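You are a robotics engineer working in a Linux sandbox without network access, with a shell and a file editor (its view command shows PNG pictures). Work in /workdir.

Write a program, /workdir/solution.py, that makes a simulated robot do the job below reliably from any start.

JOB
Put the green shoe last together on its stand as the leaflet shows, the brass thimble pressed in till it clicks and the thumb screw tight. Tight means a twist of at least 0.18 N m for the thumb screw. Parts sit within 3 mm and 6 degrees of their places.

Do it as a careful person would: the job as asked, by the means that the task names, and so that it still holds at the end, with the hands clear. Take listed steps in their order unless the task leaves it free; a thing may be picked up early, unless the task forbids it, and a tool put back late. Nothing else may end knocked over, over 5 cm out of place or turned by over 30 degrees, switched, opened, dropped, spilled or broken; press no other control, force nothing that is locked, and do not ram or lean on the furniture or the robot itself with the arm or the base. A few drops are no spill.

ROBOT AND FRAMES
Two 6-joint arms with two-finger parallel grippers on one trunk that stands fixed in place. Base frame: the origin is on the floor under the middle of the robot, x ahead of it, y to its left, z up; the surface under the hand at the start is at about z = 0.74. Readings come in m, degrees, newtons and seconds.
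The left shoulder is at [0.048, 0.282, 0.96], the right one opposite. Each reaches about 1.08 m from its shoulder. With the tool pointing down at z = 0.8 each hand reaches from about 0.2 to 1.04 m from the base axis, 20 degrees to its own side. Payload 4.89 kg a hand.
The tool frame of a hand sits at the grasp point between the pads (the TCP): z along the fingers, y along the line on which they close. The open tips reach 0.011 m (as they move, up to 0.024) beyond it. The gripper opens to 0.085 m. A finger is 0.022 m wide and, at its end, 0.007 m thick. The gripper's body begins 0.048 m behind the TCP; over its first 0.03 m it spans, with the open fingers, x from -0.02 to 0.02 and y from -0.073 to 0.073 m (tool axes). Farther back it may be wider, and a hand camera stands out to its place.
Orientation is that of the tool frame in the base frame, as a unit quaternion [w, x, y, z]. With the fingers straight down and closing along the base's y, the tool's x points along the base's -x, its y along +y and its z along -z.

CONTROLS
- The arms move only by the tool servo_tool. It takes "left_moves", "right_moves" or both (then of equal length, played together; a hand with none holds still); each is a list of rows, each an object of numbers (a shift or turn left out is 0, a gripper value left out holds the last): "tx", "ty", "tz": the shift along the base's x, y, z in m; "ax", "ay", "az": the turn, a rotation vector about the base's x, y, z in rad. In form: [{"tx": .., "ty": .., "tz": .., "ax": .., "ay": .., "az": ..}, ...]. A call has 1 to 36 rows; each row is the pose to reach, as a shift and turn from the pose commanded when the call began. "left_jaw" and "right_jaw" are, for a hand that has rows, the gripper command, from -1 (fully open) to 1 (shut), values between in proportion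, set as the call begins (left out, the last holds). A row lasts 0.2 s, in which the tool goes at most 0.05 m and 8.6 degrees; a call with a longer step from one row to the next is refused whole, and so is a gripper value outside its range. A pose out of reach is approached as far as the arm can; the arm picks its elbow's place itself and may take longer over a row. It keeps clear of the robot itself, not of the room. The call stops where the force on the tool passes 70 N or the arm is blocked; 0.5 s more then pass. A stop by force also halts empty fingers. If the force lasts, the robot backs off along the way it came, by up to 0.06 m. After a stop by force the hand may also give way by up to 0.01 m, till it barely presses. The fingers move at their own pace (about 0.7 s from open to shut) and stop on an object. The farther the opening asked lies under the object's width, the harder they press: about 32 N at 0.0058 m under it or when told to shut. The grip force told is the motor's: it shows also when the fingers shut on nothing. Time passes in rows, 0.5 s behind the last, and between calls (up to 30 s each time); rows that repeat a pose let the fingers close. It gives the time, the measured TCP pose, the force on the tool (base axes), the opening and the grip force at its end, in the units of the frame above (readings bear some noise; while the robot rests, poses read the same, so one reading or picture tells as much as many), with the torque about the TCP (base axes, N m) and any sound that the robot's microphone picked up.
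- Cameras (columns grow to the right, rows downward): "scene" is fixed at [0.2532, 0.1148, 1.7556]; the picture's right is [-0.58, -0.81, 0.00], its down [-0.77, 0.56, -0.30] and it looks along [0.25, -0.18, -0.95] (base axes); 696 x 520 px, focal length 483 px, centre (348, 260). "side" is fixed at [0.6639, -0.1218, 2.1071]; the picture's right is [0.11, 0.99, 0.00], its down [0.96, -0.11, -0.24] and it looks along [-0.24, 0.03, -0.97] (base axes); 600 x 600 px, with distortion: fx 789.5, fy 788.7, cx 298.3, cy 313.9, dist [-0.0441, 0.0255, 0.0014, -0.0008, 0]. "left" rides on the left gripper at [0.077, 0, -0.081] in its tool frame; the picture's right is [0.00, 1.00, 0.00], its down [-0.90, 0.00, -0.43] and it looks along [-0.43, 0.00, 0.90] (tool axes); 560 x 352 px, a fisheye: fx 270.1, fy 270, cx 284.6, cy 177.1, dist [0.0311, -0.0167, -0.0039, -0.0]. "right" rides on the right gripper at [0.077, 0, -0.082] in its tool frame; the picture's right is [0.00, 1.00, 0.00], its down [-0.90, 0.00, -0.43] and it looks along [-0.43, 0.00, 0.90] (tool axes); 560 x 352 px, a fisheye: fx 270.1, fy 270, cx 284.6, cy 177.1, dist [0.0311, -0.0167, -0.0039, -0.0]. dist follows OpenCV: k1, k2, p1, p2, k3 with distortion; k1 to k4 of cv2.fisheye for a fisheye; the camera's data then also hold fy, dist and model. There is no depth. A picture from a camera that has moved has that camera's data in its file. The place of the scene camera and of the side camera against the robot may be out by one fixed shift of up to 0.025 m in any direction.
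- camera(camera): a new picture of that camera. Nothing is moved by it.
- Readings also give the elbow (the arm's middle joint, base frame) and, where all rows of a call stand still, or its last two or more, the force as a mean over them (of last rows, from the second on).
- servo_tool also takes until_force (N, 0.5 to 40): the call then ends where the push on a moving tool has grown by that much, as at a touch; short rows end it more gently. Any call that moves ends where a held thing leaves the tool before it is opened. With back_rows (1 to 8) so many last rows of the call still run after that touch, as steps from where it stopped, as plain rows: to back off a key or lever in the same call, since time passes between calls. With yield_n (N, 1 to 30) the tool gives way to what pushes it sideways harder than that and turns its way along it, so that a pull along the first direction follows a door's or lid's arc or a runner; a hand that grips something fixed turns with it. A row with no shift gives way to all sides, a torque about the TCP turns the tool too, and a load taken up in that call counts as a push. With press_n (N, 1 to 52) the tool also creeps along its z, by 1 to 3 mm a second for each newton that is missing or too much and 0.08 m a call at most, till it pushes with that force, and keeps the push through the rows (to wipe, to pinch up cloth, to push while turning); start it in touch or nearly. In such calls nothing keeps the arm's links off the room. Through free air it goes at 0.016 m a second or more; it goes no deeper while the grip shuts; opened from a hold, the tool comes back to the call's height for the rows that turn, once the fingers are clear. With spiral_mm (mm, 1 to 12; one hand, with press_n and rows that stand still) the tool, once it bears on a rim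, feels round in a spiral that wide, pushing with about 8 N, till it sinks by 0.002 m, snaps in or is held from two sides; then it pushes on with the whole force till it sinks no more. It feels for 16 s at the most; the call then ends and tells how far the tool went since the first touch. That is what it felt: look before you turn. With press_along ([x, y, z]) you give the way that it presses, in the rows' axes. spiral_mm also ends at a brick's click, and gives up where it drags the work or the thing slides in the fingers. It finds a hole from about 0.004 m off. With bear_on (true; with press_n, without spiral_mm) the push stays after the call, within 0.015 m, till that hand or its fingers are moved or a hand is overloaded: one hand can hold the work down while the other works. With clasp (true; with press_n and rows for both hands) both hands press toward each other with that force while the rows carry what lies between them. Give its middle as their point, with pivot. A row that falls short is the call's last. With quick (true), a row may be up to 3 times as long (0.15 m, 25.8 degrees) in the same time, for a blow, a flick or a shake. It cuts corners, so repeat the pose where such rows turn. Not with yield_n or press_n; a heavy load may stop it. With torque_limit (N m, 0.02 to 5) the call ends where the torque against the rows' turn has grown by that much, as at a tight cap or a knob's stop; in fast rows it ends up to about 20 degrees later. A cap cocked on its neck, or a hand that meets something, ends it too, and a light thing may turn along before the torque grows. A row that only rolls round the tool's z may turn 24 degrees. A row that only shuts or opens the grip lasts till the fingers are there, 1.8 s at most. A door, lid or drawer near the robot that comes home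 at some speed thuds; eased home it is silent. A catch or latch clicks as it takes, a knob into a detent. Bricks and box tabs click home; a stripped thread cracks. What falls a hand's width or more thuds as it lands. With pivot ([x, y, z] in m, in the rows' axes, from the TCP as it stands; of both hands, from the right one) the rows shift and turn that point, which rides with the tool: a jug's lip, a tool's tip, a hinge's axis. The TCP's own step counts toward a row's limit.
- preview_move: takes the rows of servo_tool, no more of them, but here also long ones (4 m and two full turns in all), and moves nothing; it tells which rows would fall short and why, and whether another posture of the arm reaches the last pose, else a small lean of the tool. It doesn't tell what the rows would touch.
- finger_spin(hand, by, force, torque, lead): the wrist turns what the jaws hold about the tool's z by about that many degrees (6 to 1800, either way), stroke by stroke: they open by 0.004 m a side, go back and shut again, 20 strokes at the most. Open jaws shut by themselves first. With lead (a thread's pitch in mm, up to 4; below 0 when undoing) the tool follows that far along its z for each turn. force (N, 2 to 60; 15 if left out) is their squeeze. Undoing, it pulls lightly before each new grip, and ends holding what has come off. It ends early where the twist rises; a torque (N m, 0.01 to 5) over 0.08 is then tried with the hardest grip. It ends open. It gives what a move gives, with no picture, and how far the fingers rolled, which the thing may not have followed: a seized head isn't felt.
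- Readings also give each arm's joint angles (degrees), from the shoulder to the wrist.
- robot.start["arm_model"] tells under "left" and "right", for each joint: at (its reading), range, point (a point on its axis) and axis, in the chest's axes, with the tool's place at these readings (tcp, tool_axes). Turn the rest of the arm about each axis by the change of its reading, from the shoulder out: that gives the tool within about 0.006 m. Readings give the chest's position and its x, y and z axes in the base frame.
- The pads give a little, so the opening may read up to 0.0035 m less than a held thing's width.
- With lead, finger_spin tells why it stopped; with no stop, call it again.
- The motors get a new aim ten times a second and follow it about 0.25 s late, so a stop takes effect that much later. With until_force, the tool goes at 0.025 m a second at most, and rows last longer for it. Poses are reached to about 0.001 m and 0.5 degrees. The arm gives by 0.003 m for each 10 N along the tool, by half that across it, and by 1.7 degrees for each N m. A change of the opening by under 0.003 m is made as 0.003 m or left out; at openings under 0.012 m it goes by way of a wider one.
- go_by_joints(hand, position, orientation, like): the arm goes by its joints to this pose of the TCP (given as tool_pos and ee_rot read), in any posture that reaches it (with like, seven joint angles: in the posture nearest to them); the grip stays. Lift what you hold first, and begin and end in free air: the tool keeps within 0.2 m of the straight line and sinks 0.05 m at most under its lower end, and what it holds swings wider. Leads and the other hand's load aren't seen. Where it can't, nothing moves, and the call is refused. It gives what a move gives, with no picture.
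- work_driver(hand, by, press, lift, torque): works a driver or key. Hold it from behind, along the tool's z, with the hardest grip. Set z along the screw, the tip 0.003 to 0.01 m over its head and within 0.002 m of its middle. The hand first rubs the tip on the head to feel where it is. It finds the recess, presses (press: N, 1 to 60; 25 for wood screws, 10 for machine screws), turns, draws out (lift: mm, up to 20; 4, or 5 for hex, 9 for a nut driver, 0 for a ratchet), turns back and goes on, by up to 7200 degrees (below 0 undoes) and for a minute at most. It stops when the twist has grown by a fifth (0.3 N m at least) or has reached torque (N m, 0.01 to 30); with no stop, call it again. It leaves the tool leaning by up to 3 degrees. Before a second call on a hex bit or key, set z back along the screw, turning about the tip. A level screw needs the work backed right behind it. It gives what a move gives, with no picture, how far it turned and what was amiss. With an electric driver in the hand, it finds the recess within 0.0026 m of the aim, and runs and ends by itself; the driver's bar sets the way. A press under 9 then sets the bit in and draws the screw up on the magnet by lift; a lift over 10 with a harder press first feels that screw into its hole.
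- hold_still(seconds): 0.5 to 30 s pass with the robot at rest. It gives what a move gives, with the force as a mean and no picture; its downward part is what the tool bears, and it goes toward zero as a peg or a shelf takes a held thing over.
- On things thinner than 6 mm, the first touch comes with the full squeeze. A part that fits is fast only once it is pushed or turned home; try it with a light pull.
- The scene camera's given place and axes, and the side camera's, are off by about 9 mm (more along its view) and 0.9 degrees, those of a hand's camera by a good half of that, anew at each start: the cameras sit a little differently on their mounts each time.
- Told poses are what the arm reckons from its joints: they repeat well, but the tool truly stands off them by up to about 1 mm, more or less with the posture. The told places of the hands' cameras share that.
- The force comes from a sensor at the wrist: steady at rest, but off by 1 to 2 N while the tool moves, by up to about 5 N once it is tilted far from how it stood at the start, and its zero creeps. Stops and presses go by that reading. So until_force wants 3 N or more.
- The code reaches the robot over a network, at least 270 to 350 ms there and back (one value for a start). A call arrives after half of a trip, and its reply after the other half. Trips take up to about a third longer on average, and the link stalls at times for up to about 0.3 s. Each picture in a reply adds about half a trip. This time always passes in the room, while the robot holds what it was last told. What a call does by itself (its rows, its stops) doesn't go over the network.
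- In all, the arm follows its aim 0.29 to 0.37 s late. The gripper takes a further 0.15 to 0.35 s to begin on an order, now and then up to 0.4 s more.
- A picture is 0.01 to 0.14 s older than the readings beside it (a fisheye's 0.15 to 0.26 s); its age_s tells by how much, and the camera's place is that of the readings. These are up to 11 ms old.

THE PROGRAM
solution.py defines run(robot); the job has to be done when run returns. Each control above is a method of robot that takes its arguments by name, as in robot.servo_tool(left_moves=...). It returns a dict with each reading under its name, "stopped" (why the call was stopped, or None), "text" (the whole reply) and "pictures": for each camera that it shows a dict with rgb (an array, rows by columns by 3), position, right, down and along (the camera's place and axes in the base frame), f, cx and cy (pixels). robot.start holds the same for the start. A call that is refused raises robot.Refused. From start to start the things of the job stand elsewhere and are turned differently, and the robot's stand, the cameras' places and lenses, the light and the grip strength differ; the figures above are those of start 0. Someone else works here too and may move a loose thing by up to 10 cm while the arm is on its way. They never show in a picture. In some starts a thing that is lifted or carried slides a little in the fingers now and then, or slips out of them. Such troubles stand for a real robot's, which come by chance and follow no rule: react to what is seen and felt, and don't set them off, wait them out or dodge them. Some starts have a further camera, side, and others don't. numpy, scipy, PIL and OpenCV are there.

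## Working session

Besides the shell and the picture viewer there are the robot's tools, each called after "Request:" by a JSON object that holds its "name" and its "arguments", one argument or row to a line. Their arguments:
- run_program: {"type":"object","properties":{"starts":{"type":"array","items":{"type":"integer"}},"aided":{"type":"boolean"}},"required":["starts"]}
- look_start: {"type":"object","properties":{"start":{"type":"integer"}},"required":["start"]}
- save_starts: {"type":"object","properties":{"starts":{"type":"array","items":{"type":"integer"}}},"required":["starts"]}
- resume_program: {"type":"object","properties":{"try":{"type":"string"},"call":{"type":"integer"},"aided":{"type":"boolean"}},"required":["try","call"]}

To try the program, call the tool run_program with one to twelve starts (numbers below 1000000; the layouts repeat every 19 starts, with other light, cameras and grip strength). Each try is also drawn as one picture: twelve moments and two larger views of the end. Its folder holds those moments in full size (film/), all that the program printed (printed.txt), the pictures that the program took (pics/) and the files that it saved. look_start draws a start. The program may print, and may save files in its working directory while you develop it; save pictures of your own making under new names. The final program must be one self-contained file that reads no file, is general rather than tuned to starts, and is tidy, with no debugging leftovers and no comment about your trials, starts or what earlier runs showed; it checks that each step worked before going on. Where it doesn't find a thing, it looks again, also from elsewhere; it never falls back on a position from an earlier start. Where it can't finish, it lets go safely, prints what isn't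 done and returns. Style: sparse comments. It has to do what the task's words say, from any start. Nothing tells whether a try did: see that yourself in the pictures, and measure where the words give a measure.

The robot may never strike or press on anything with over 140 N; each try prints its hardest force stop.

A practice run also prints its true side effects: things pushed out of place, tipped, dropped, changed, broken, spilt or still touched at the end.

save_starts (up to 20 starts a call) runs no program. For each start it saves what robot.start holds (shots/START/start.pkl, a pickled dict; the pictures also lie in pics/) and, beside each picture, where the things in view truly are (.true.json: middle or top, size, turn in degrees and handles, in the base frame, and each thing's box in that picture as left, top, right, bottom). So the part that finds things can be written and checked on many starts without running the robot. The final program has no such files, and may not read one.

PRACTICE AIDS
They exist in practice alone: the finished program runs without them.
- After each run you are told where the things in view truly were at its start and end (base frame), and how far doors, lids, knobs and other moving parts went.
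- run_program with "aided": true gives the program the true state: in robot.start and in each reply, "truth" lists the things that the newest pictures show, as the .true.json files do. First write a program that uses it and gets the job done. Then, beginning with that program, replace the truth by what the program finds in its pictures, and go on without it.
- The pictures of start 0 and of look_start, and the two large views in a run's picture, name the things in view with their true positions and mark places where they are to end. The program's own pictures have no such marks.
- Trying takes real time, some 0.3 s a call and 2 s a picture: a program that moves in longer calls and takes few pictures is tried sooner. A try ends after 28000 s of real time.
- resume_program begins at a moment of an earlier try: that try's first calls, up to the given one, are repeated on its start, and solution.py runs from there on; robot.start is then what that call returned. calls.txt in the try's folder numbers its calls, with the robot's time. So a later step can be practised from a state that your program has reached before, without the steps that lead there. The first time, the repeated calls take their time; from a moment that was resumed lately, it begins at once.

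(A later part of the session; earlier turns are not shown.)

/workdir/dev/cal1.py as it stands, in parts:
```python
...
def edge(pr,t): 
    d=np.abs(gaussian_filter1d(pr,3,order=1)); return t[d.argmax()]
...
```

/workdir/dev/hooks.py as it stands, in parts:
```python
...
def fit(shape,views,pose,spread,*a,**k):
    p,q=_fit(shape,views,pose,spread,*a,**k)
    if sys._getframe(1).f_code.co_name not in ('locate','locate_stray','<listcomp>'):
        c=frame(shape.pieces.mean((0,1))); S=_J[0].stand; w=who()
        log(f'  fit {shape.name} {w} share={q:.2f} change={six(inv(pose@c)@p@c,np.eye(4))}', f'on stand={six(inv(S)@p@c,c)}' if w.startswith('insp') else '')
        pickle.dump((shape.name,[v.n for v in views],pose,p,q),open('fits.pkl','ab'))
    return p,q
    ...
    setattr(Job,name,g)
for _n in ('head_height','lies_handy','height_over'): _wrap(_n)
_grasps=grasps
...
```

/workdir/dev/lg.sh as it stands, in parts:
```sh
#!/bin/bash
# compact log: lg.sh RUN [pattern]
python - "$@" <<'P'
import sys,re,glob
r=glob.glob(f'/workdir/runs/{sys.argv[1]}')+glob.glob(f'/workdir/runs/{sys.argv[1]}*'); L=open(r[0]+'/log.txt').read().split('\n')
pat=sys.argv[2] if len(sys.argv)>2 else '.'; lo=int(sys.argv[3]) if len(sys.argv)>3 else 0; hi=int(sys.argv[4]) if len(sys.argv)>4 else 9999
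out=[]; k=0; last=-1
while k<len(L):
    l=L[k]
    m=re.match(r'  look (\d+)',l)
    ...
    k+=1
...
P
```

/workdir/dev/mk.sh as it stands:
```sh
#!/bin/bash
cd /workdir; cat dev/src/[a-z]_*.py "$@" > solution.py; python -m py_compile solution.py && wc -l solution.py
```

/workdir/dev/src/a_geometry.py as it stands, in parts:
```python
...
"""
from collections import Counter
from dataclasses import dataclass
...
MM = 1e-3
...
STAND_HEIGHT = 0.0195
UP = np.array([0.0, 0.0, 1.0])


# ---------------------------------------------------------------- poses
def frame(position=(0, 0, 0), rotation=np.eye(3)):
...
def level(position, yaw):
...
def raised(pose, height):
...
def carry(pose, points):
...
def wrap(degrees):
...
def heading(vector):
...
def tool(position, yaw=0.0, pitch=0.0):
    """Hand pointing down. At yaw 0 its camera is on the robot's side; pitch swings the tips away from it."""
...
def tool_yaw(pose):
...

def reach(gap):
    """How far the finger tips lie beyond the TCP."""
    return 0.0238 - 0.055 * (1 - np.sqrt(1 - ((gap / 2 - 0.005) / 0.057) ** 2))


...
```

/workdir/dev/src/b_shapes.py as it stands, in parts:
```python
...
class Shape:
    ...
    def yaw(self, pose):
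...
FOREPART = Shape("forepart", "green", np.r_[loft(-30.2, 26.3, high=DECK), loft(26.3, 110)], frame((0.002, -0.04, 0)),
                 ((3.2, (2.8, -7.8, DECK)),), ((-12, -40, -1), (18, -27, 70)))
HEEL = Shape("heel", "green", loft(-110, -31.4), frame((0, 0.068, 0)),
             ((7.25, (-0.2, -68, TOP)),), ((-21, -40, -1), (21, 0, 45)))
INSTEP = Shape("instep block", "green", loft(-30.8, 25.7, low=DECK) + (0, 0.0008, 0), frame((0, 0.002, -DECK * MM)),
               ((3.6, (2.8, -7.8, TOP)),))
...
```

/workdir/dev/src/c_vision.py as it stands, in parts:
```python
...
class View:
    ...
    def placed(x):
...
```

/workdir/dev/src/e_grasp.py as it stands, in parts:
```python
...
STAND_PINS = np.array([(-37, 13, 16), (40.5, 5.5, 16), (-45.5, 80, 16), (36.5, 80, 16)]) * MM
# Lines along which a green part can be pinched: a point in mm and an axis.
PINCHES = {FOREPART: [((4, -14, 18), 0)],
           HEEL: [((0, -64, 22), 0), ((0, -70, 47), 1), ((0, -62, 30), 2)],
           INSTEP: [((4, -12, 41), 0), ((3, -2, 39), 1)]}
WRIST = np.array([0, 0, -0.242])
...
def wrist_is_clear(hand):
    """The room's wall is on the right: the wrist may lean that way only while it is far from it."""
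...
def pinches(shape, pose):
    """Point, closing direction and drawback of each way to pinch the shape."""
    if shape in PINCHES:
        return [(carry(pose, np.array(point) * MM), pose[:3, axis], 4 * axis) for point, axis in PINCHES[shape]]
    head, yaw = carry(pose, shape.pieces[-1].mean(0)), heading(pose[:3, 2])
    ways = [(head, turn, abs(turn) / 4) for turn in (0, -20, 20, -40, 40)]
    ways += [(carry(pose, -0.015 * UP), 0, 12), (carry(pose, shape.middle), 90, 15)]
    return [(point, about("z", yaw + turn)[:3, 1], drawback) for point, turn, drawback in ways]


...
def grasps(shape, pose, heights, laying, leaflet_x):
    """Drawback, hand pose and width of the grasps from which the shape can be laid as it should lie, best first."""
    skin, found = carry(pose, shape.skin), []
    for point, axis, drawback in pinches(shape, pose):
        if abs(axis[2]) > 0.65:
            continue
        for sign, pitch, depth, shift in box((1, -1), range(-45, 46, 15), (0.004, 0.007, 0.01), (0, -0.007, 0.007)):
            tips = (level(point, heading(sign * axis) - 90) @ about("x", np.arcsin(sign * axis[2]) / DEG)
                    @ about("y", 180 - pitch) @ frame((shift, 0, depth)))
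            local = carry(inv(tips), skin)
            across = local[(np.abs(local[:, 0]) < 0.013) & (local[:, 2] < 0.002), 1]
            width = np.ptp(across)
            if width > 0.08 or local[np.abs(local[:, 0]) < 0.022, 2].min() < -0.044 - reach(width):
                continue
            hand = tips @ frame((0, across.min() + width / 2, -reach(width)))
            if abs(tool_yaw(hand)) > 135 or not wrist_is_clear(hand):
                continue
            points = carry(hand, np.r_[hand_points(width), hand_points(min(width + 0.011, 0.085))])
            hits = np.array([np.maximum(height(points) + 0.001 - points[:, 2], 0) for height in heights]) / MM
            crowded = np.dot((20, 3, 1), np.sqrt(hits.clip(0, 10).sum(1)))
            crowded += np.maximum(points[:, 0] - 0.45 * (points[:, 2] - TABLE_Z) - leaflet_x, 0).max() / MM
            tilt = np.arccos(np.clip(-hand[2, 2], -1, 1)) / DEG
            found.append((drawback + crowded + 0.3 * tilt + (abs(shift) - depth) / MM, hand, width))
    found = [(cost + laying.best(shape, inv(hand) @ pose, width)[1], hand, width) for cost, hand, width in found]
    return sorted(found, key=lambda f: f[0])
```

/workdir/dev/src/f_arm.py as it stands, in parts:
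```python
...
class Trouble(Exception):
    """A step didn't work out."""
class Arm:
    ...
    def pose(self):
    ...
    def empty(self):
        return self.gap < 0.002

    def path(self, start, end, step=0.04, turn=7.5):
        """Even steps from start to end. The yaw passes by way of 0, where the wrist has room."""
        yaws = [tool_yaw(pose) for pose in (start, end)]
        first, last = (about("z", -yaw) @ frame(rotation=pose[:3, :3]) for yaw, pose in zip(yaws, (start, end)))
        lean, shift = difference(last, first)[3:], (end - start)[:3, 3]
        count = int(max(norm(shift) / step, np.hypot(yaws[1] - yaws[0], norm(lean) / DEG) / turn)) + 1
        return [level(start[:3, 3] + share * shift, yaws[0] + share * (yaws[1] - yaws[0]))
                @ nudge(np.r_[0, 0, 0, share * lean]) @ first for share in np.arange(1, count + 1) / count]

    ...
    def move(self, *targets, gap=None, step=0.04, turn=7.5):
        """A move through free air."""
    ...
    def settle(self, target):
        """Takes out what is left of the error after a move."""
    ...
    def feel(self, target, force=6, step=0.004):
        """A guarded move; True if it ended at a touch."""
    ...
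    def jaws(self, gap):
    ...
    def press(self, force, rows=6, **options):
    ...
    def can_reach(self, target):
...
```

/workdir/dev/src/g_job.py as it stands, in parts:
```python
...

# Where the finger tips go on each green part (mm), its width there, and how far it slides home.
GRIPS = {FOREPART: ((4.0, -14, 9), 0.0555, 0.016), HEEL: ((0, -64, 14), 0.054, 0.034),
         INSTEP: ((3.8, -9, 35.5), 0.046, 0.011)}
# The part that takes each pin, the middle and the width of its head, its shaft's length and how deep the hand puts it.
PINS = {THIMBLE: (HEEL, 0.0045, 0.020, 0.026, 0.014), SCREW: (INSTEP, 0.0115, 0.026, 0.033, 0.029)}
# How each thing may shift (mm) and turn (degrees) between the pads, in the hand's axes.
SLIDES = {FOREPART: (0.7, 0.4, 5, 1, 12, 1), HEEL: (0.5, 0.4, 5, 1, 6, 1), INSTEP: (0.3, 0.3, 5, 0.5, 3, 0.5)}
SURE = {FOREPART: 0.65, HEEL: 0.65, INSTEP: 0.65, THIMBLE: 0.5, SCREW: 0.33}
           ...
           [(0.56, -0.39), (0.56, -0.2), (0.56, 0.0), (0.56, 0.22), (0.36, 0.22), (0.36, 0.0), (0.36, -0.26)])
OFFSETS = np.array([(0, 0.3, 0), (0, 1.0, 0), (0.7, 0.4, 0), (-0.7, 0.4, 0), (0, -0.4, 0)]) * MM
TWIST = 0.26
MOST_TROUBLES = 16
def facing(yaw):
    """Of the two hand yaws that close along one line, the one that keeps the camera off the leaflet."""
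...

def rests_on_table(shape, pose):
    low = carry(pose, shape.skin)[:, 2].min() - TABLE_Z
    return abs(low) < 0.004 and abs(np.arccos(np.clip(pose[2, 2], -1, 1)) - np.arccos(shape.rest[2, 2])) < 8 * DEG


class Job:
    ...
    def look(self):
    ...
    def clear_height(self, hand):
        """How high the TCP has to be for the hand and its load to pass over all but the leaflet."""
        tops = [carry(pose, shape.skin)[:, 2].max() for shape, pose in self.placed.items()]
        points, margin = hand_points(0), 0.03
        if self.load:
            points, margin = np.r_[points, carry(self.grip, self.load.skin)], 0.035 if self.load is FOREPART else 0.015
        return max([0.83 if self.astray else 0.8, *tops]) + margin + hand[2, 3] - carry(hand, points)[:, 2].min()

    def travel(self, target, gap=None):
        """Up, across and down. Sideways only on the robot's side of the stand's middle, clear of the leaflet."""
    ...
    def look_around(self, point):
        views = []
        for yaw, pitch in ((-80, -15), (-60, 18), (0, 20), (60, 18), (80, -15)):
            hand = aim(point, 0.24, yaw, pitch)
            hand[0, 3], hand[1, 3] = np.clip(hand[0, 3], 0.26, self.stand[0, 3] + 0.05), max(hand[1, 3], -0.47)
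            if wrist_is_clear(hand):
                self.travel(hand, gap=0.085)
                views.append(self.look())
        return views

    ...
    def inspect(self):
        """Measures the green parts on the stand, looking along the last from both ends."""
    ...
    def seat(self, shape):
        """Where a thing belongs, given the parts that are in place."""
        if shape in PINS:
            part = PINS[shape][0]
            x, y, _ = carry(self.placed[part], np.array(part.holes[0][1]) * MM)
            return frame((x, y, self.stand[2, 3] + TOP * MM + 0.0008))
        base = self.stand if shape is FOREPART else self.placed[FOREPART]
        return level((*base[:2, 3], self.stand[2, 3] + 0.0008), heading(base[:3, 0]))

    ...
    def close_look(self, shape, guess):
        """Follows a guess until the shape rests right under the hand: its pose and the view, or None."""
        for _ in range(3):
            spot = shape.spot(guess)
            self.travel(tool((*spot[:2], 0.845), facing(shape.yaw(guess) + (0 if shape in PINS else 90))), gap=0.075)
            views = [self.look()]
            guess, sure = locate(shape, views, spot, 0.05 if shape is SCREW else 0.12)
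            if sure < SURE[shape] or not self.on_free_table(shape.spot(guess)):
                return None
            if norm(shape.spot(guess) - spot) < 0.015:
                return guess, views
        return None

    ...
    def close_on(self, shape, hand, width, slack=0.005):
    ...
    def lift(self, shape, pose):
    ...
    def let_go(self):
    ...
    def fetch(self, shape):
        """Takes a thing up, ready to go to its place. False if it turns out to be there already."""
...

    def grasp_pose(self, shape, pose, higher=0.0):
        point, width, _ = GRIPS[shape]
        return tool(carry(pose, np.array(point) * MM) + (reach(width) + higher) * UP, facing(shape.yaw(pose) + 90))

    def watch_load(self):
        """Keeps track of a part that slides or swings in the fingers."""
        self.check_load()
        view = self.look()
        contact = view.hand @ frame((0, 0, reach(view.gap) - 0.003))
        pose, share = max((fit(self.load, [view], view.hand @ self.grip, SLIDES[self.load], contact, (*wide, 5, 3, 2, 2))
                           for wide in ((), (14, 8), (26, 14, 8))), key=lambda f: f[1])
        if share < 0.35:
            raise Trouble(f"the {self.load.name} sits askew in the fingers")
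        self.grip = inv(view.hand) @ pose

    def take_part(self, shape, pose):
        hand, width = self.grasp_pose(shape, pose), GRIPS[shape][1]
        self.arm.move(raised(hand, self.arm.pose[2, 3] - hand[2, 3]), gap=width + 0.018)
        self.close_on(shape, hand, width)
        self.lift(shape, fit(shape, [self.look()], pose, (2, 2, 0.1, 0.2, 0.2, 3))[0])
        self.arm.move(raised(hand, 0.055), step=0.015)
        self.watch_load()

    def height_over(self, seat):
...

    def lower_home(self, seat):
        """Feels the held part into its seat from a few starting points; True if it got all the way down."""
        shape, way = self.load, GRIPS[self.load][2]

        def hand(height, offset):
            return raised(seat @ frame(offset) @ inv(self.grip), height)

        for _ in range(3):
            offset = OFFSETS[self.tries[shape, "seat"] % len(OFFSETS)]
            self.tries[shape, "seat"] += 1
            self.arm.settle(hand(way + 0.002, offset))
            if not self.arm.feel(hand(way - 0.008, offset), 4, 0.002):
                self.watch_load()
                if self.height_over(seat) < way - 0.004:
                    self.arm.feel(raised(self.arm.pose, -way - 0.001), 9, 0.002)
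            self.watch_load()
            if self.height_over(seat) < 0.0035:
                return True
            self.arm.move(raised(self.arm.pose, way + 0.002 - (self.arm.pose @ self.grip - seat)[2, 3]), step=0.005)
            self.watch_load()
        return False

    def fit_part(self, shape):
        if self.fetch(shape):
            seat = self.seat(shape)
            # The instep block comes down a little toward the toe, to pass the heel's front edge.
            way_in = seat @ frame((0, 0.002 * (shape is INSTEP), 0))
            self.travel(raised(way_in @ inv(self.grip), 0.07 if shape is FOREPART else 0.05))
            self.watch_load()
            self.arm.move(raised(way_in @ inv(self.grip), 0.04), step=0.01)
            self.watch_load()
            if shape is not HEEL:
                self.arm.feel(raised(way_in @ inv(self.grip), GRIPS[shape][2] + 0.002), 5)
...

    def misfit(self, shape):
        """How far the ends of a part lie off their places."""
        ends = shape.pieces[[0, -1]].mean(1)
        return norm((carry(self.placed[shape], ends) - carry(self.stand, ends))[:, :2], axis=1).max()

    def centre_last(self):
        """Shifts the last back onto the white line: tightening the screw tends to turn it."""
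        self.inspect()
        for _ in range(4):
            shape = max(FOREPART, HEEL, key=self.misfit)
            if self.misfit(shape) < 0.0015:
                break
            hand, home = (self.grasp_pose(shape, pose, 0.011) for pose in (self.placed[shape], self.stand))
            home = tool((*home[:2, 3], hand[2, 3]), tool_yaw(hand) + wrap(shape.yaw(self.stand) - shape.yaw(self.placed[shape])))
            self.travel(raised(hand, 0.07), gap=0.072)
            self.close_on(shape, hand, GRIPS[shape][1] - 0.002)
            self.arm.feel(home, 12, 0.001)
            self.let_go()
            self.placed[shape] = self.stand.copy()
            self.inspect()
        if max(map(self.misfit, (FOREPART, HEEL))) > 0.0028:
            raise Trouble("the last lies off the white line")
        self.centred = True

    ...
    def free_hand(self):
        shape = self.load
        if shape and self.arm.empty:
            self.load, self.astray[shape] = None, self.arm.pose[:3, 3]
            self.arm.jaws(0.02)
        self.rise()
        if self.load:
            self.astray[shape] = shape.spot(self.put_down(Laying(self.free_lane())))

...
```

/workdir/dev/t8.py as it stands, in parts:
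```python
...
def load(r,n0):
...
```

```bash
cd /workdir/dev; ./lg.sh 016_start1 'GRIP|look|close_on|>>>|missed|way'; ./lg.sh 016_start4 'GRIP|look|close_on|>>>|missed|way'
```

```text
GRIP (-1, 29, 5)
 70s close_on [] off=[-0.1 0. 0.1] z=0.7582 F=[-0.4, -0.2, 0.2] gap=0.0792 
 look 14 T [11.6 -1. -3.7] tilt 0 yaw-hand 90
 look 15 w T [11.4 -1.1 -3.4] tilt 1 yaw-hand 90 | share=0.95 change=[-0.5 0.1 0.4 1.1 -0.2 -0.2] 
GRIP (-1, 29, 10)
 99s close_on [] off=[ 0.1 -0.1 0. ] z=0.7628 F=[-0.2, -0.7, 1.3] gap=0.0776 
 look 17 T [12. -1.3 0.8] tilt 0 yaw-hand 90
 look 18 w T [11.6 -1.6 1.1] tilt 1 yaw-hand 90 | share=0.96 change=[-0.3 -0. 0.4 0.1 -0.1 -0.1] 
GRIP (-0.5, 24, 5)
 127s close_on [] off=[-0.1 0.1 0.2] z=0.7579 F=[0.1, 0.4, 0.3] gap=0.0784 
 look 20 T [15.8 -2.2 -3.4] tilt 0 yaw-hand 90
 look 21 w T [16.3 -2.2 -3.8] tilt 0 yaw-hand 90 | share=0.96 change=[ 0.1 -0.1 0.1 0.4 -0. -0.2] 
GRIP (-1.5, 34, 5)
 155s close_on [] off=[0. 0. 0.2] z=0.7576 F=[0.5, -0.3, 0.7] gap=0.0804 
 look 23 T [ 5.8 -0.5 -3.8] tilt 0 yaw-hand 90
 look 24 w T [ 6.2 -0.2 -4.3] tilt 1 yaw-hand 90 | share=0.95 change=[-0.2 -0.3 0.2 1.1 -0.6 -0.1] 
GRIP (-1, 29, 5)
 69s close_on [] off=[ 0. -0.1 0.3] z=0.7583 F=[-2.0, -0.6, 4.8] gap=0.0792 
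 look 14 T [11.1 -1.1 -2.9] tilt 0 yaw-hand 90
 look 15 w T [10.6 -0.7 -3.1] tilt 0 yaw-hand 91 | share=0.96 change=[ 0.1 -0.3 0.8 0.9 -0.1 -0.1] 
GRIP (-1, 29, 10)
 97s close_on [] off=[-0.1 0. 0.1] z=0.7635 F=[-1.1, -0.4, 2.2] gap=0.0776 
 look 17 T [11.3 -1.5 1.5] tilt 0 yaw-hand 90
 look 18 w T [10.8 -1.4 1.8] tilt 0 yaw-hand 90 | share=0.98 change=[ 0.4 -0.2 0.1 0.5 -0.1 0.1] 
GRIP (-0.5, 24, 5)
 126s close_on [] off=[0.1 0. 0.3] z=0.7590 F=[0.3, -0.3, 0.8] gap=0.0781 
 look 20 T [16.8 -1.9 -2.5] tilt 0 yaw-hand 90
 look 21 w T [16.3 -2.1 -2.7] tilt 0 yaw-hand 90 | share=0.96 change=[-0.1 -0. 0.3 0.5 0.1 -0. ] 
GRIP (-1.5, 34, 5)
 154s close_on [] off=[0. 0.1 0.2] z=0.7580 F=[-0.2, -0.1, 0.7] gap=0.0801 
 look 23 T [ 6.1 -0.7 -3.7] tilt 0 yaw-hand 90
 look 24 w T [ 5.9 -0.9 -3.3] tilt 0 yaw-hand 90 | share=0.95 change=[ 0.6 -0.5 0. 0.9 -0.3 -0.1] 
```

```bash
cd /workdir/dev; python - <<'E'
def sub(p,*pairs):
    s=open(p).read()
    for a,b in pairs:
        assert s.count(a)==1,(p,a,s.count(a)); s=s.replace(a,b)
    open(p,'w').write(s)
sub('src/a_geometry.py',('''def reach(gap):''','''def bearing(pose):
    return heading(pose[:3, 3] - SHOULDER)


def wrist_turn(pose):
    """The right arm's last joint, which ends at 175 degrees either way."""
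    return wrap(tool_yaw(pose) - bearing(pose))


def reach(gap):'''),("UP = np.array([0.0, 0.0, 1.0])\n","UP = np.array([0.0, 0.0, 1.0])\nSHOULDER = np.array([0.048, -0.282, 0.96])\n"))
sub('src/f_arm.py',('''        """Even steps from start to end. The yaw passes by way of 0, where the wrist has room."""
        yaws = [tool_yaw(pose) for pose in (start, end)]''','''        """Even steps from start to end, turning the way that the wrist has room for."""
        yaws = [bearing(pose) + wrist_turn(pose) for pose in (start, end)]'''),
('''        return self.gap < 0.002''','''        return self.gap < 0.002 or "left the tool" in (self.reply["stopped"] or "")'''))
sub('src/e_grasp.py',("FOREPART: [((4, -14, 18), 0)]","FOREPART: [((4, -14, 18), 0, 15), ((-1, 29, 11), 0, 0)]"),
("[((0, -64, 22), 0), ((0, -70, 47), 1), ((0, -62, 30), 2)]","[((0, -64, 22), 0, 0), ((0, -70, 47), 1, 4), ((0, -62, 30), 2, 8)]"),
("[((4, -12, 41), 0), ((3, -2, 39), 1)]","[((4, -12, 41), 0, 0), ((3, -2, 39), 1, 4)]"),
("a point in mm and an axis.","a point in mm, an axis and the drawback."),
("pose[:3, axis], 4 * axis) for point, axis in","pose[:3, axis], drawback) for point, axis, drawback in"),
("if width > 0.08 or","if width > 0.082 or"),("abs(tool_yaw(hand)) > 135","abs(wrist_turn(hand)) > 140"))
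s=open('src/g_job.py').read()
a=s.index("    def lower_home"); b=s.index("    def misfit")
s=s[:a]+'''    def lower_home(self, seat):
        """Lowers the held part till it bears, feeling round if it catches; True if it got all the way down."""
        for feel_round in (False, True, False):
            if feel_round:
                self.arm.press(10, spiral_mm=3)
            else:
                self.arm.feel(raised(self.arm.pose, -self.height_over(seat) - 0.004), 6, 0.002)
            self.watch_load()
            if self.height_over(seat) < 0.003:
                return True
        return False

    def fit_part(self, shape):
        if self.fetch(shape):
            seat = self.seat(shape)
            # The instep block comes down a little toward the toe, to pass the heel's front edge.
            way_in = seat @ frame((0, 0.002 * (shape is INSTEP), 0))
            self.travel(raised(way_in @ inv(self.grip), 0.042))
            for _ in range(2):
                self.watch_load()
                self.arm.feel(raised(way_in @ inv(self.grip), GRIPS[shape].way + 0.004), 6)
                self.arm.settle(raised(seat @ inv(self.grip), GRIPS[shape].way + 0.002))
                if self.lower_home(seat):
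                    break
                self.arm.move(raised(self.arm.pose, 0.04 - (self.arm.pose @ self.grip - seat)[2, 3]), step=0.005)
            else:
                raise Trouble(f"the {shape.name} didn't go home")
            self.placed[shape] = seat
            self.let_go()
        self.inspect()

'''+s[b:]
a=s.index("    def grasp_pose"); b=s.index("    def watch_load")
s=s[:a]+s[b:]
open('src/g_job.py','w').write(s)
sub('src/g_job.py',('''# Where the finger tips go on each green part (mm), its width there, and how far it slides home.
GRIPS = {FOREPART: ((4.0, -14, 9), 0.0555, 0.016), HEEL: ((0, -64, 14), 0.054, 0.034),
         INSTEP: ((3.8, -9, 35.5), 0.046, 0.011)}
''','''# Where the finger tips go on a green part (mm), the hand's turn on it, its width there, and how far it slides home.
Grip = namedtuple("Grip", "point turn width way", defaults=[0])
GRIPS = {FOREPART: Grip((-1, 29, 5), 90, 0.079, 0.016), HEEL: Grip((1, -70.7, 36), 0, 0.0775, 0.034),
         INSTEP: Grip((3.8, -9, 35.5), 90, 0.046, 0.012)}
WAISTS = {FOREPART: Grip((4, -14, 20), 90, 0.053), HEEL: Grip((0, -64, 25), 90, 0.052)}
'''),
("SLIDES = {FOREPART: (0.7, 0.4, 5, 1, 12, 1), HEEL: (0.5, 0.4, 5, 1, 6, 1),","SLIDES = {FOREPART: (0.7, 0.4, 5, 1, 6, 1), HEEL: (0.7, 0.3, 5, 0.5, 3, 0.3),"),
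("OFFSETS = np.array([(0, 0.3, 0), (0, 1.0, 0), (0.7, 0.4, 0), (-0.7, 0.4, 0), (0, -0.4, 0)]) * MM\n",""),
("def rests_on_table(",'''def grasp_pose(grip, pose, flip=0):
    return tool(carry(pose, np.array(grip.point) * MM) + reach(grip.width) * UP, facing(heading(pose[:3, 0]) + grip.turn) + flip)


def rests_on_table('''),
("            if wrist_is_clear(hand):\n","            if wrist_is_clear(hand) and self.arm.can_reach(hand):\n"),
("facing(shape.yaw(guess) + (0 if shape in PINS else 90))","facing(shape.yaw(guess) + (0 if shape in PINS else GRIPS[shape].turn))"),
('''        hand, width = self.grasp_pose(shape, pose), GRIPS[shape][1]
        self.arm.move(raised(hand, self.arm.pose[2, 3] - hand[2, 3]), gap=width + 0.018)
        self.close_on(shape, hand, width)
        self.lift(shape, fit(shape, [self.look()], pose, (2, 2, 0.1, 0.2, 0.2, 3))[0])
        self.arm.move(raised(hand, 0.055), step=0.015)
        self.watch_load()
''','''        grip, seat = GRIPS[shape], self.seat(shape)
        hand = grasp_pose(grip, pose)
        if abs(wrist_turn(seat @ inv(pose) @ hand)) > 160:
            hand = grasp_pose(grip, pose, 180)
        self.travel(raised(hand, self.arm.pose[2, 3] - hand[2, 3]), gap=grip.width + 0.018)
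        self.close_on(shape, hand, grip.width)
        self.lift(shape, fit(shape, [self.look()], pose, (2, 2, 0.1, 0.2, 0.2, 3))[0])
        self.arm.move(raised(hand, 0.04), step=0.015)
        self.watch_load()
'''),
("(self.grasp_pose(shape, pose, 0.011) for pose in","(grasp_pose(WAISTS[shape], pose) for pose in"),
("GRIPS[shape][1] - 0.002)","WAISTS[shape].width)"),
("points, margin = np.r_[points, carry(self.grip, self.load.skin)], 0.035 if self.load is FOREPART else 0.015","points, margin = np.r_[points, carry(self.grip, self.load.skin)], 0.018"),
("            self.arm.jaws(0.02)\n","            self.arm.jaws(0.04 if shape in PINS else 0.085)\n"),
("        return level((*base[:2, 3], self.stand[2, 3] + 0.0008), heading(base[:3, 0]))","        return level((*base[:2, 3], self.stand[2, 3] + 0.0008), heading(base[:3, 0])) @ frame((0, 0.0003 * (shape is HEEL), 0))"),
)
sub('src/a_geometry.py',("import Counter","import Counter, namedtuple"))
sub('hooks.py',("('head_height','lies_handy','height_over')","('head_height','lies_handy','lower_home')"))
E
./mk.sh dev/hooks.py
```

```text
1418 solution.py
```

Request:
{"name": "run_program", "arguments": {
  "starts": [1,3,4,6],
  "aided": true
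}}

```text
start 1: the program crashed; ended at 375 s after 170 calls; force stops 0; side effects: none; picture: runs/017_start1/film.png
truly, at the start (base frame, m): last stand middle [0.475, -0.09, 0.757], turned -180.0 degrees; last forepart middle [0.386, -0.363, 0.762], turned 38.0 degrees; last heel middle [0.291, 0.109, 0.77], turned 10.0 degrees; instep block middle [0.5, 0.122, 0.753], turned -55.0 degrees; last thimble middle [0.383, 0.07, 0.749], turned -151.0 degrees; thumb screw middle [0.26, -0.055, 0.749], turned 148.0 degrees; leaflet middle [0.663, -0.12, 0.873], turned -91.0 degrees; toe cap middle [0.532, 0.28, 0.757], turned -90.0 degrees; side panel middle [0.457, 0.236, 0.757], turned -90.0 degrees; leaflet middle [0.734, 0.52, 0.873], turned -90.0 degrees; side panel middle [0.457, 0.324, 0.757], turned 90.0 degrees; overlay board middle [0.445, 0.28, 0.748], turned -90.0 degrees; eyestay middle [0.4, 0.28, 0.757], turned 0.0 degrees; parts block middle [0.33, -0.09, 0.761], turned -90.0 degrees; eyestay middle [0.35, 0.28, 0.757], turned 0.0 degrees; stitching pallet middle [0.44, 0.52, 0.752], turned -90.0 degrees
truly, at the end (base frame, m): last stand middle [0.475, -0.09, 0.757], turned 180.0 degrees; last forepart middle [0.477, -0.129, 0.78], turned 178.0 degrees; last heel middle [0.478, -0.024, 0.788], turned 179.0 degrees; instep block middle [0.476, -0.087, 0.804], turned 178.0 degrees; last thimble middle [0.478, -0.021, 0.81], turned 90.0 degrees; thumb screw middle [0.26, -0.055, 0.749], turned 148.0 degrees; parts block middle [0.33, -0.09, 0.761], turned -90.0 degrees; stitching pallet middle [0.44, 0.52, 0.752], turned -90.0 degrees; eyestay middle [0.35, 0.28, 0.757], turned 0.0 degrees; side panel middle [0.457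, 0.236, 0.757], turned -90.0 degrees; mesh vamp middle [0.44, 0.77, 0.759], turned -90.0 degrees; side panel middle [0.457, 0.324, 0.757], turned 90.0 degrees; eyestay middle [0.4, 0.28, 0.757], turned 0.0 degrees; vamp rest middle [0.435, 0.77, 0.748], turned -90.0 degrees; leaflet middle [0.663, -0.12, 0.873], turned -91.0 degrees; overlay board middle [0.445, 0.28, 0.748], turned -90.0 degrees
Traceback (most recent call last):
  File "solution.py", line 1413, in run
    def run(robot): _run(_Robot(robot))
                    ~~~~^^^^^^^^^^^^^^^
  File "solution.py", line 1326, in run
    job.work(troubles)
    ~~~~~~~~^^^^^^^^^^
  File "solution.py", line 1314, in work
    next(iter(steps.values()))()
    ~~~~~~~~~~~~~~~~~~~~~~~~~~^^
  File "solution.py", line 1270, in tighten_screw
    self.set_pin(SCREW)
    ~~~~~~~~~~~~^^^^^^^
  File "solution.py", line 1223, in set_pin
    if shape in self.placed or not self.fetch(shape):
                                   ~~~~~~~~~~^^^^^^^
  File "solution.py", line 1118, in fetch
    laid = self.lay_out(shape, pose, views)
  File "solution.py", line 1077, in lay_out
    options = grasps(shape, pose, heights, laying, self.stand[0, 3] + 0.09)
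  File "solution.py", line 1398, in grasps
    t=time.process_time(); o=_grasps(shape,pose,*a)
                             ~~~~~~~^^^^^^^^^^^^^^^
  File "solution.py", line 716, in grasps
    for sign, pitch, depth, shift in box((1, -1), range(-45, 46, 15), (0.004, 0.007, 0.01), (0, -0.007, 0.007)):
                                     ~~~^^^^^^^^^^^^^^^^^^^^^^^^^^^^^^^^^^^^^^^^^^^^^^^^^^^^^^^^^^^^^^^^^^^^^^^
TypeError: box() takes 3 positional arguments but 4 were given

start 3: the program crashed; ended at 311 s after 144 calls; force stops 0; side effects: none; picture: runs/017_start3/film.png
truly, at the start (base frame, m): last stand middle [0.565, -0.12, 0.757], turned -179.0 degrees; last forepart middle [0.632, -0.389, 0.762], turned 65.0 degrees; last heel middle [0.436, -0.008, 0.77], turned -32.0 degrees; instep block middle [0.666, 0.087, 0.753], turned -115.0 degrees; last thimble middle [0.475, -0.084, 0.749], turned -17.0 degrees; thumb screw middle [0.677, 0.006, 0.749], turned -18.0 degrees; side panel middle [0.557, 0.186, 0.757], turned -90.0 degrees; toe cap middle [0.632, 0.23, 0.757], turned -90.0 degrees; side panel middle [0.557, 0.274, 0.757], turned 90.0 degrees; eyestay middle [0.5, 0.23, 0.757], turned 0.0 degrees; overlay board middle [0.545, 0.23, 0.748], turned -90.0 degrees; eyestay middle [0.45, 0.23, 0.757], turned 0.0 degrees; parts block middle [0.43, -0.14, 0.761], turned -90.0 degrees; stitching pallet middle [0.54, 0.47, 0.752], turned -90.0 degrees; leaflet middle [0.834, 0.47, 0.873], turned -90.0 degrees; leaflet middle [0.834, -0.14, 0.873], turned -90.0 degrees
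truly, at the end (base frame, m): last stand middle [0.565, -0.12, 0.757], turned -179.0 degrees; last forepart middle [0.567, -0.16, 0.78], turned -178.0 degrees; last heel middle [0.563, -0.055, 0.788], turned -179.0 degrees; instep block middle [0.562, -0.117, 0.804], turned -178.0 degrees; last thimble middle [0.475, -0.084, 0.749], turned -17.0 degrees; thumb screw middle [0.677, 0.006, 0.749], turned -18.0 degrees; parts block middle [0.43, -0.14, 0.761], turned -90.0 degrees; side panel middle [0.557, 0.186, 0.757], turned -90.0 degrees; eyestay middle [0.45, 0.23, 0.757], turned 0.0 degrees; eyestay middle [0.5, 0.23, 0.757], turned 0.0 degrees; overlay board middle [0.545, 0.23, 0.748], turned -90.0 degrees; clamp button middle [0.38, 0.41, 0.746], turned -90.0 degrees; stitching pallet middle [0.54, 0.47, 0.752], turned -90.0 degrees; leaflet middle [0.834, -0.14, 0.873], turned -90.0 degrees; toe cap middle [0.632, 0.23, 0.757], turned -90.0 degrees; mesh vamp middle [0.54, 0.72, 0.759], turned -90.0 degrees
Trouble: the fingers missed the forepart
Traceback (most recent call last):
  File "solution.py", line 1413, in run
    def run(robot): _run(_Robot(robot))
                    ~~~~^^^^^^^^^^^^^^^
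  File "solution.py", line 1326, in run
    job.work(troubles)
    ~~~~~~~~^^^^^^^^^^
  File "solution.py", line 1314, in work
    next(iter(steps.values()))()
    ~~~~~~~~~~~~~~~~~~~~~~~~~~^^
  File "solution.py", line 1256, in press_thimble
    self.set_pin(THIMBLE)
    ~~~~~~~~~~~~^^^^^^^^^
  File "solution.py", line 1223, in set_pin
    if shape in self.placed or not self.fetch(shape):
                                   ~~~~~~~~~~^^^^^^^
  File "solution.py", line 1118, in fetch
    laid = self.lay_out(shape, pose, views)
  File "solution.py", line 1077, in lay_out
    options = grasps(shape, pose, heights, laying, self.stand[0, 3] + 0.09)
  File "solution.py", line 1398, in grasps
    t=time.process_time(); o=_grasps(shape,pose,*a)
                             ~~~~~~~^^^^^^^^^^^^^^^
  File "solution.py", line 716, in grasps
    for sign, pitch, depth, shift in box((1, -1), range(-45, 46, 15), (0.004, 0.007, 0.01), (0, -0.007, 0.007)):
                                     ~~~^^^^^^^^^^^^^^^^^^^^^^^^^^^^^^^^^^^^^^^^^^^^^^^^^^^^^^^^^^^^^^^^^^^^^^^
TypeError: box() takes 3 positional arguments but 4 were given

start 4: the program crashed; ended at 334 s after 155 calls; force stops 0; side effects: none; picture: runs/017_start4/film.png
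truly, at the start (base frame, m): last stand middle [0.501, -0.04, 0.757], turned 179.0 degrees; last forepart middle [0.467, -0.363, 0.762], turned 99.0 degrees; last heel middle [0.382, 0.1, 0.77], turned -13.0 degrees; instep block middle [0.598, 0.178, 0.753], turned 163.0 degrees; last thimble middle [0.629, 0.022, 0.749], turned -22.0 degrees; thumb screw middle [0.294, 0.115, 0.749], turned -146.0 degrees; side panel middle [0.507, 0.286, 0.757], turned -90.0 degrees; toe cap middle [0.582, 0.33, 0.757], turned -90.0 degrees; leaflet middle [0.784, -0.04, 0.873], turned -90.0 degrees; side panel middle [0.507, 0.374, 0.757], turned 90.0 degrees; eyestay middle [0.45, 0.33, 0.757], turned 0.0 degrees; overlay board middle [0.495, 0.33, 0.748], turned -90.0 degrees; eyestay middle [0.4, 0.33, 0.757], turned 0.0 degrees; parts block middle [0.38, -0.04, 0.761], turned -90.0 degrees; stitching pallet middle [0.49, 0.57, 0.752], turned -90.0 degrees; leaflet middle [0.784, 0.57, 0.873], turned -90.0 degrees
truly, at the end (base frame, m): last stand middle [0.501, -0.04, 0.757], turned 179.0 degrees; last forepart middle [0.503, -0.08, 0.78], turned 178.0 degrees; last heel middle [0.504, 0.025, 0.788], turned 178.0 degrees; instep block middle [0.501, -0.038, 0.804], turned 178.0 degrees; last thimble middle [0.629, 0.022, 0.749], turned -22.0 degrees; thumb screw middle [0.294, 0.115, 0.749], turned -146.0 degrees; leaflet middle [0.784, -0.04, 0.873], turned -90.0 degrees; parts block middle [0.38, -0.04, 0.761], turned -90.0 degrees; side panel middle [0.507, 0.286, 0.757], turned -90.0 degrees; clamp button middle [0.33, 0.51, 0.746], turned -90.0 degrees; toe cap middle [0.582, 0.33, 0.757], turned -90.0 degrees; stitching pallet middle [0.49, 0.57, 0.752],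 turned -90.0 degrees; overlay board middle [0.495, 0.33, 0.748], turned -90.0 degrees; side panel middle [0.507, 0.374, 0.757], turned 90.0 degrees; eyestay middle [0.45, 0.33, 0.757], turned 0.0 degrees; eyestay middle [0.4, 0.33, 0.757], turned 0.0 degrees
Trouble: the hand was stopped: stopped in row 8 (right hand): the held thing left the tool; the commanded pose is now the measured one
Traceback (most recent call last):
  File "solution.py", line 1413, in run
    def run(robot): _run(_Robot(robot))
                    ~~~~^^^^^^^^^^^^^^^
  File "solution.py", line 1326, in run
    job.work(troubles)
    ~~~~~~~~^^^^^^^^^^
  File "solution.py", line 1314, in work
    next(iter(steps.values()))()
    ~~~~~~~~~~~~~~~~~~~~~~~~~~^^
  File "solution.py", line 1256, in press_thimble
    self.set_pin(THIMBLE)
    ~~~~~~~~~~~~^^^^^^^^^
  File "solution.py", line 1223, in set_pin
    if shape in self.placed or not self.fetch(shape):
                                   ~~~~~~~~~~^^^^^^^
  File "solution.py", line 1118, in fetch
    laid = self.lay_out(shape, pose, views)
  File "solution.py", line 1077, in lay_out
    options = grasps(shape, pose, heights, laying, self.stand[0, 3] + 0.09)
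  File "solution.py", line 1398, in grasps
    t=time.process_time(); o=_grasps(shape,pose,*a)
                             ~~~~~~~^^^^^^^^^^^^^^^
  File "solution.py", line 716, in grasps
    for sign, pitch, depth, shift in box((1, -1), range(-45, 46, 15), (0.004, 0.007, 0.01), (0, -0.007, 0.007)):
                                     ~~~^^^^^^^^^^^^^^^^^^^^^^^^^^^^^^^^^^^^^^^^^^^^^^^^^^^^^^^^^^^^^^^^^^^^^^^
TypeError: box() takes 3 positional arguments but 4 were given

start 6: the program crashed; ended at 277 s after 120 calls; force stops 0; side effects: none; picture: runs/017_start6/film.png
truly, at the start (base frame, m): last stand middle [0.542, -0.031, 0.757], turned 15.0 degrees; last forepart middle [0.42, -0.299, 0.762], turned -89.0 degrees; last heel middle [0.393, 0.17, 0.77], turned -104.0 degrees; instep block middle [0.694, 0.193, 0.753], turned 26.0 degrees; last thimble middle [0.394, -0.165, 0.749], turned 178.0 degrees; thumb screw middle [0.391, -0.198, 0.749], turned 101.0 degrees; leaflet middle [0.76, -0.145, 0.873], turned -94.0 degrees; toe cap middle [0.582, 0.33, 0.757], turned -90.0 degrees; side panel middle [0.507, 0.286, 0.757], turned -90.0 degrees; side panel middle [0.507, 0.374, 0.757], turned 90.0 degrees; overlay board middle [0.495, 0.33, 0.748], turned -90.0 degrees; eyestay middle [0.45, 0.33, 0.757], turned 0.0 degrees; eyestay middle [0.4, 0.33, 0.757], turned 0.0 degrees; leaflet middle [0.784, 0.57, 0.873], turned -90.0 degrees; stitching pallet middle [0.49, 0.57, 0.752], turned -90.0 degrees
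truly, at the end (base frame, m): last stand middle [0.542, -0.031, 0.757], turned 15.0 degrees; last forepart middle [0.531, 0.007, 0.78], turned 15.0 degrees; last heel middle [0.559, -0.093, 0.788], turned 15.0 degrees; instep block middle [0.545, -0.032, 0.804], turned 15.0 degrees; last thimble middle [0.394, -0.165, 0.749], turned 178.0 degrees; thumb screw middle [0.391, -0.198, 0.749], turned 101.0 degrees; parts block middle [0.371, -0.072, 0.761], turned -53.0 degrees; clamp button middle [0.33, 0.51, 0.746], turned -90.0 degrees; stitching pallet middle [0.49, 0.57, 0.752], turned -90.0 degrees; leaflet middle [0.76, -0.145, 0.873], turned -94.0 degrees; side panel middle [0.507, 0.374, 0.757], turned 90.0 degrees; eyestay middle [0.4, 0.33, 0.757], turned 0.0 degrees; eyestay middle [0.45, 0.33, 0.757], turned 0.0 degrees; overlay board middle [0.495, 0.33, 0.748], turned -90.0 degrees; toe cap middle [0.582, 0.33, 0.757], turned -90.0 degrees; side panel middle [0.507, 0.286, 0.757], turned -90.0 degrees
Traceback (most recent call last):
  File "solution.py", line 1413, in run
    def run(robot): _run(_Robot(robot))
                    ~~~~^^^^^^^^^^^^^^^
  File "solution.py", line 1326, in run
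    job.work(troubles)
    ~~~~~~~~^^^^^^^^^^
  File "solution.py", line 1314, in work
    next(iter(steps.values()))()
    ~~~~~~~~~~~~~~~~~~~~~~~~~~^^
  File "solution.py", line 1256, in press_thimble
    self.set_pin(THIMBLE)
    ~~~~~~~~~~~~^^^^^^^^^
  File "solution.py", line 1223, in set_pin
    if shape in self.placed or not self.fetch(shape):
                                   ~~~~~~~~~~^^^^^^^
  File "solution.py", line 1118, in fetch
    laid = self.lay_out(shape, pose, views)
  File "solution.py", line 1077, in lay_out
    options = grasps(shape, pose, heights, laying, self.stand[0, 3] + 0.09)
  File "solution.py", line 1398, in grasps
    t=time.process_time(); o=_grasps(shape,pose,*a)
                             ~~~~~~~^^^^^^^^^^^^^^^
  File "solution.py", line 716, in grasps
    for sign, pitch, depth, shift in box((1, -1), range(-45, 46, 15), (0.004, 0.007, 0.01), (0, -0.007, 0.007)):
                                     ~~~^^^^^^^^^^^^^^^^^^^^^^^^^^^^^^^^^^^^^^^^^^^^^^^^^^^^^^^^^^^^^^^^^^^^^^^
TypeError: box() takes 3 positional arguments but 4 were given
```

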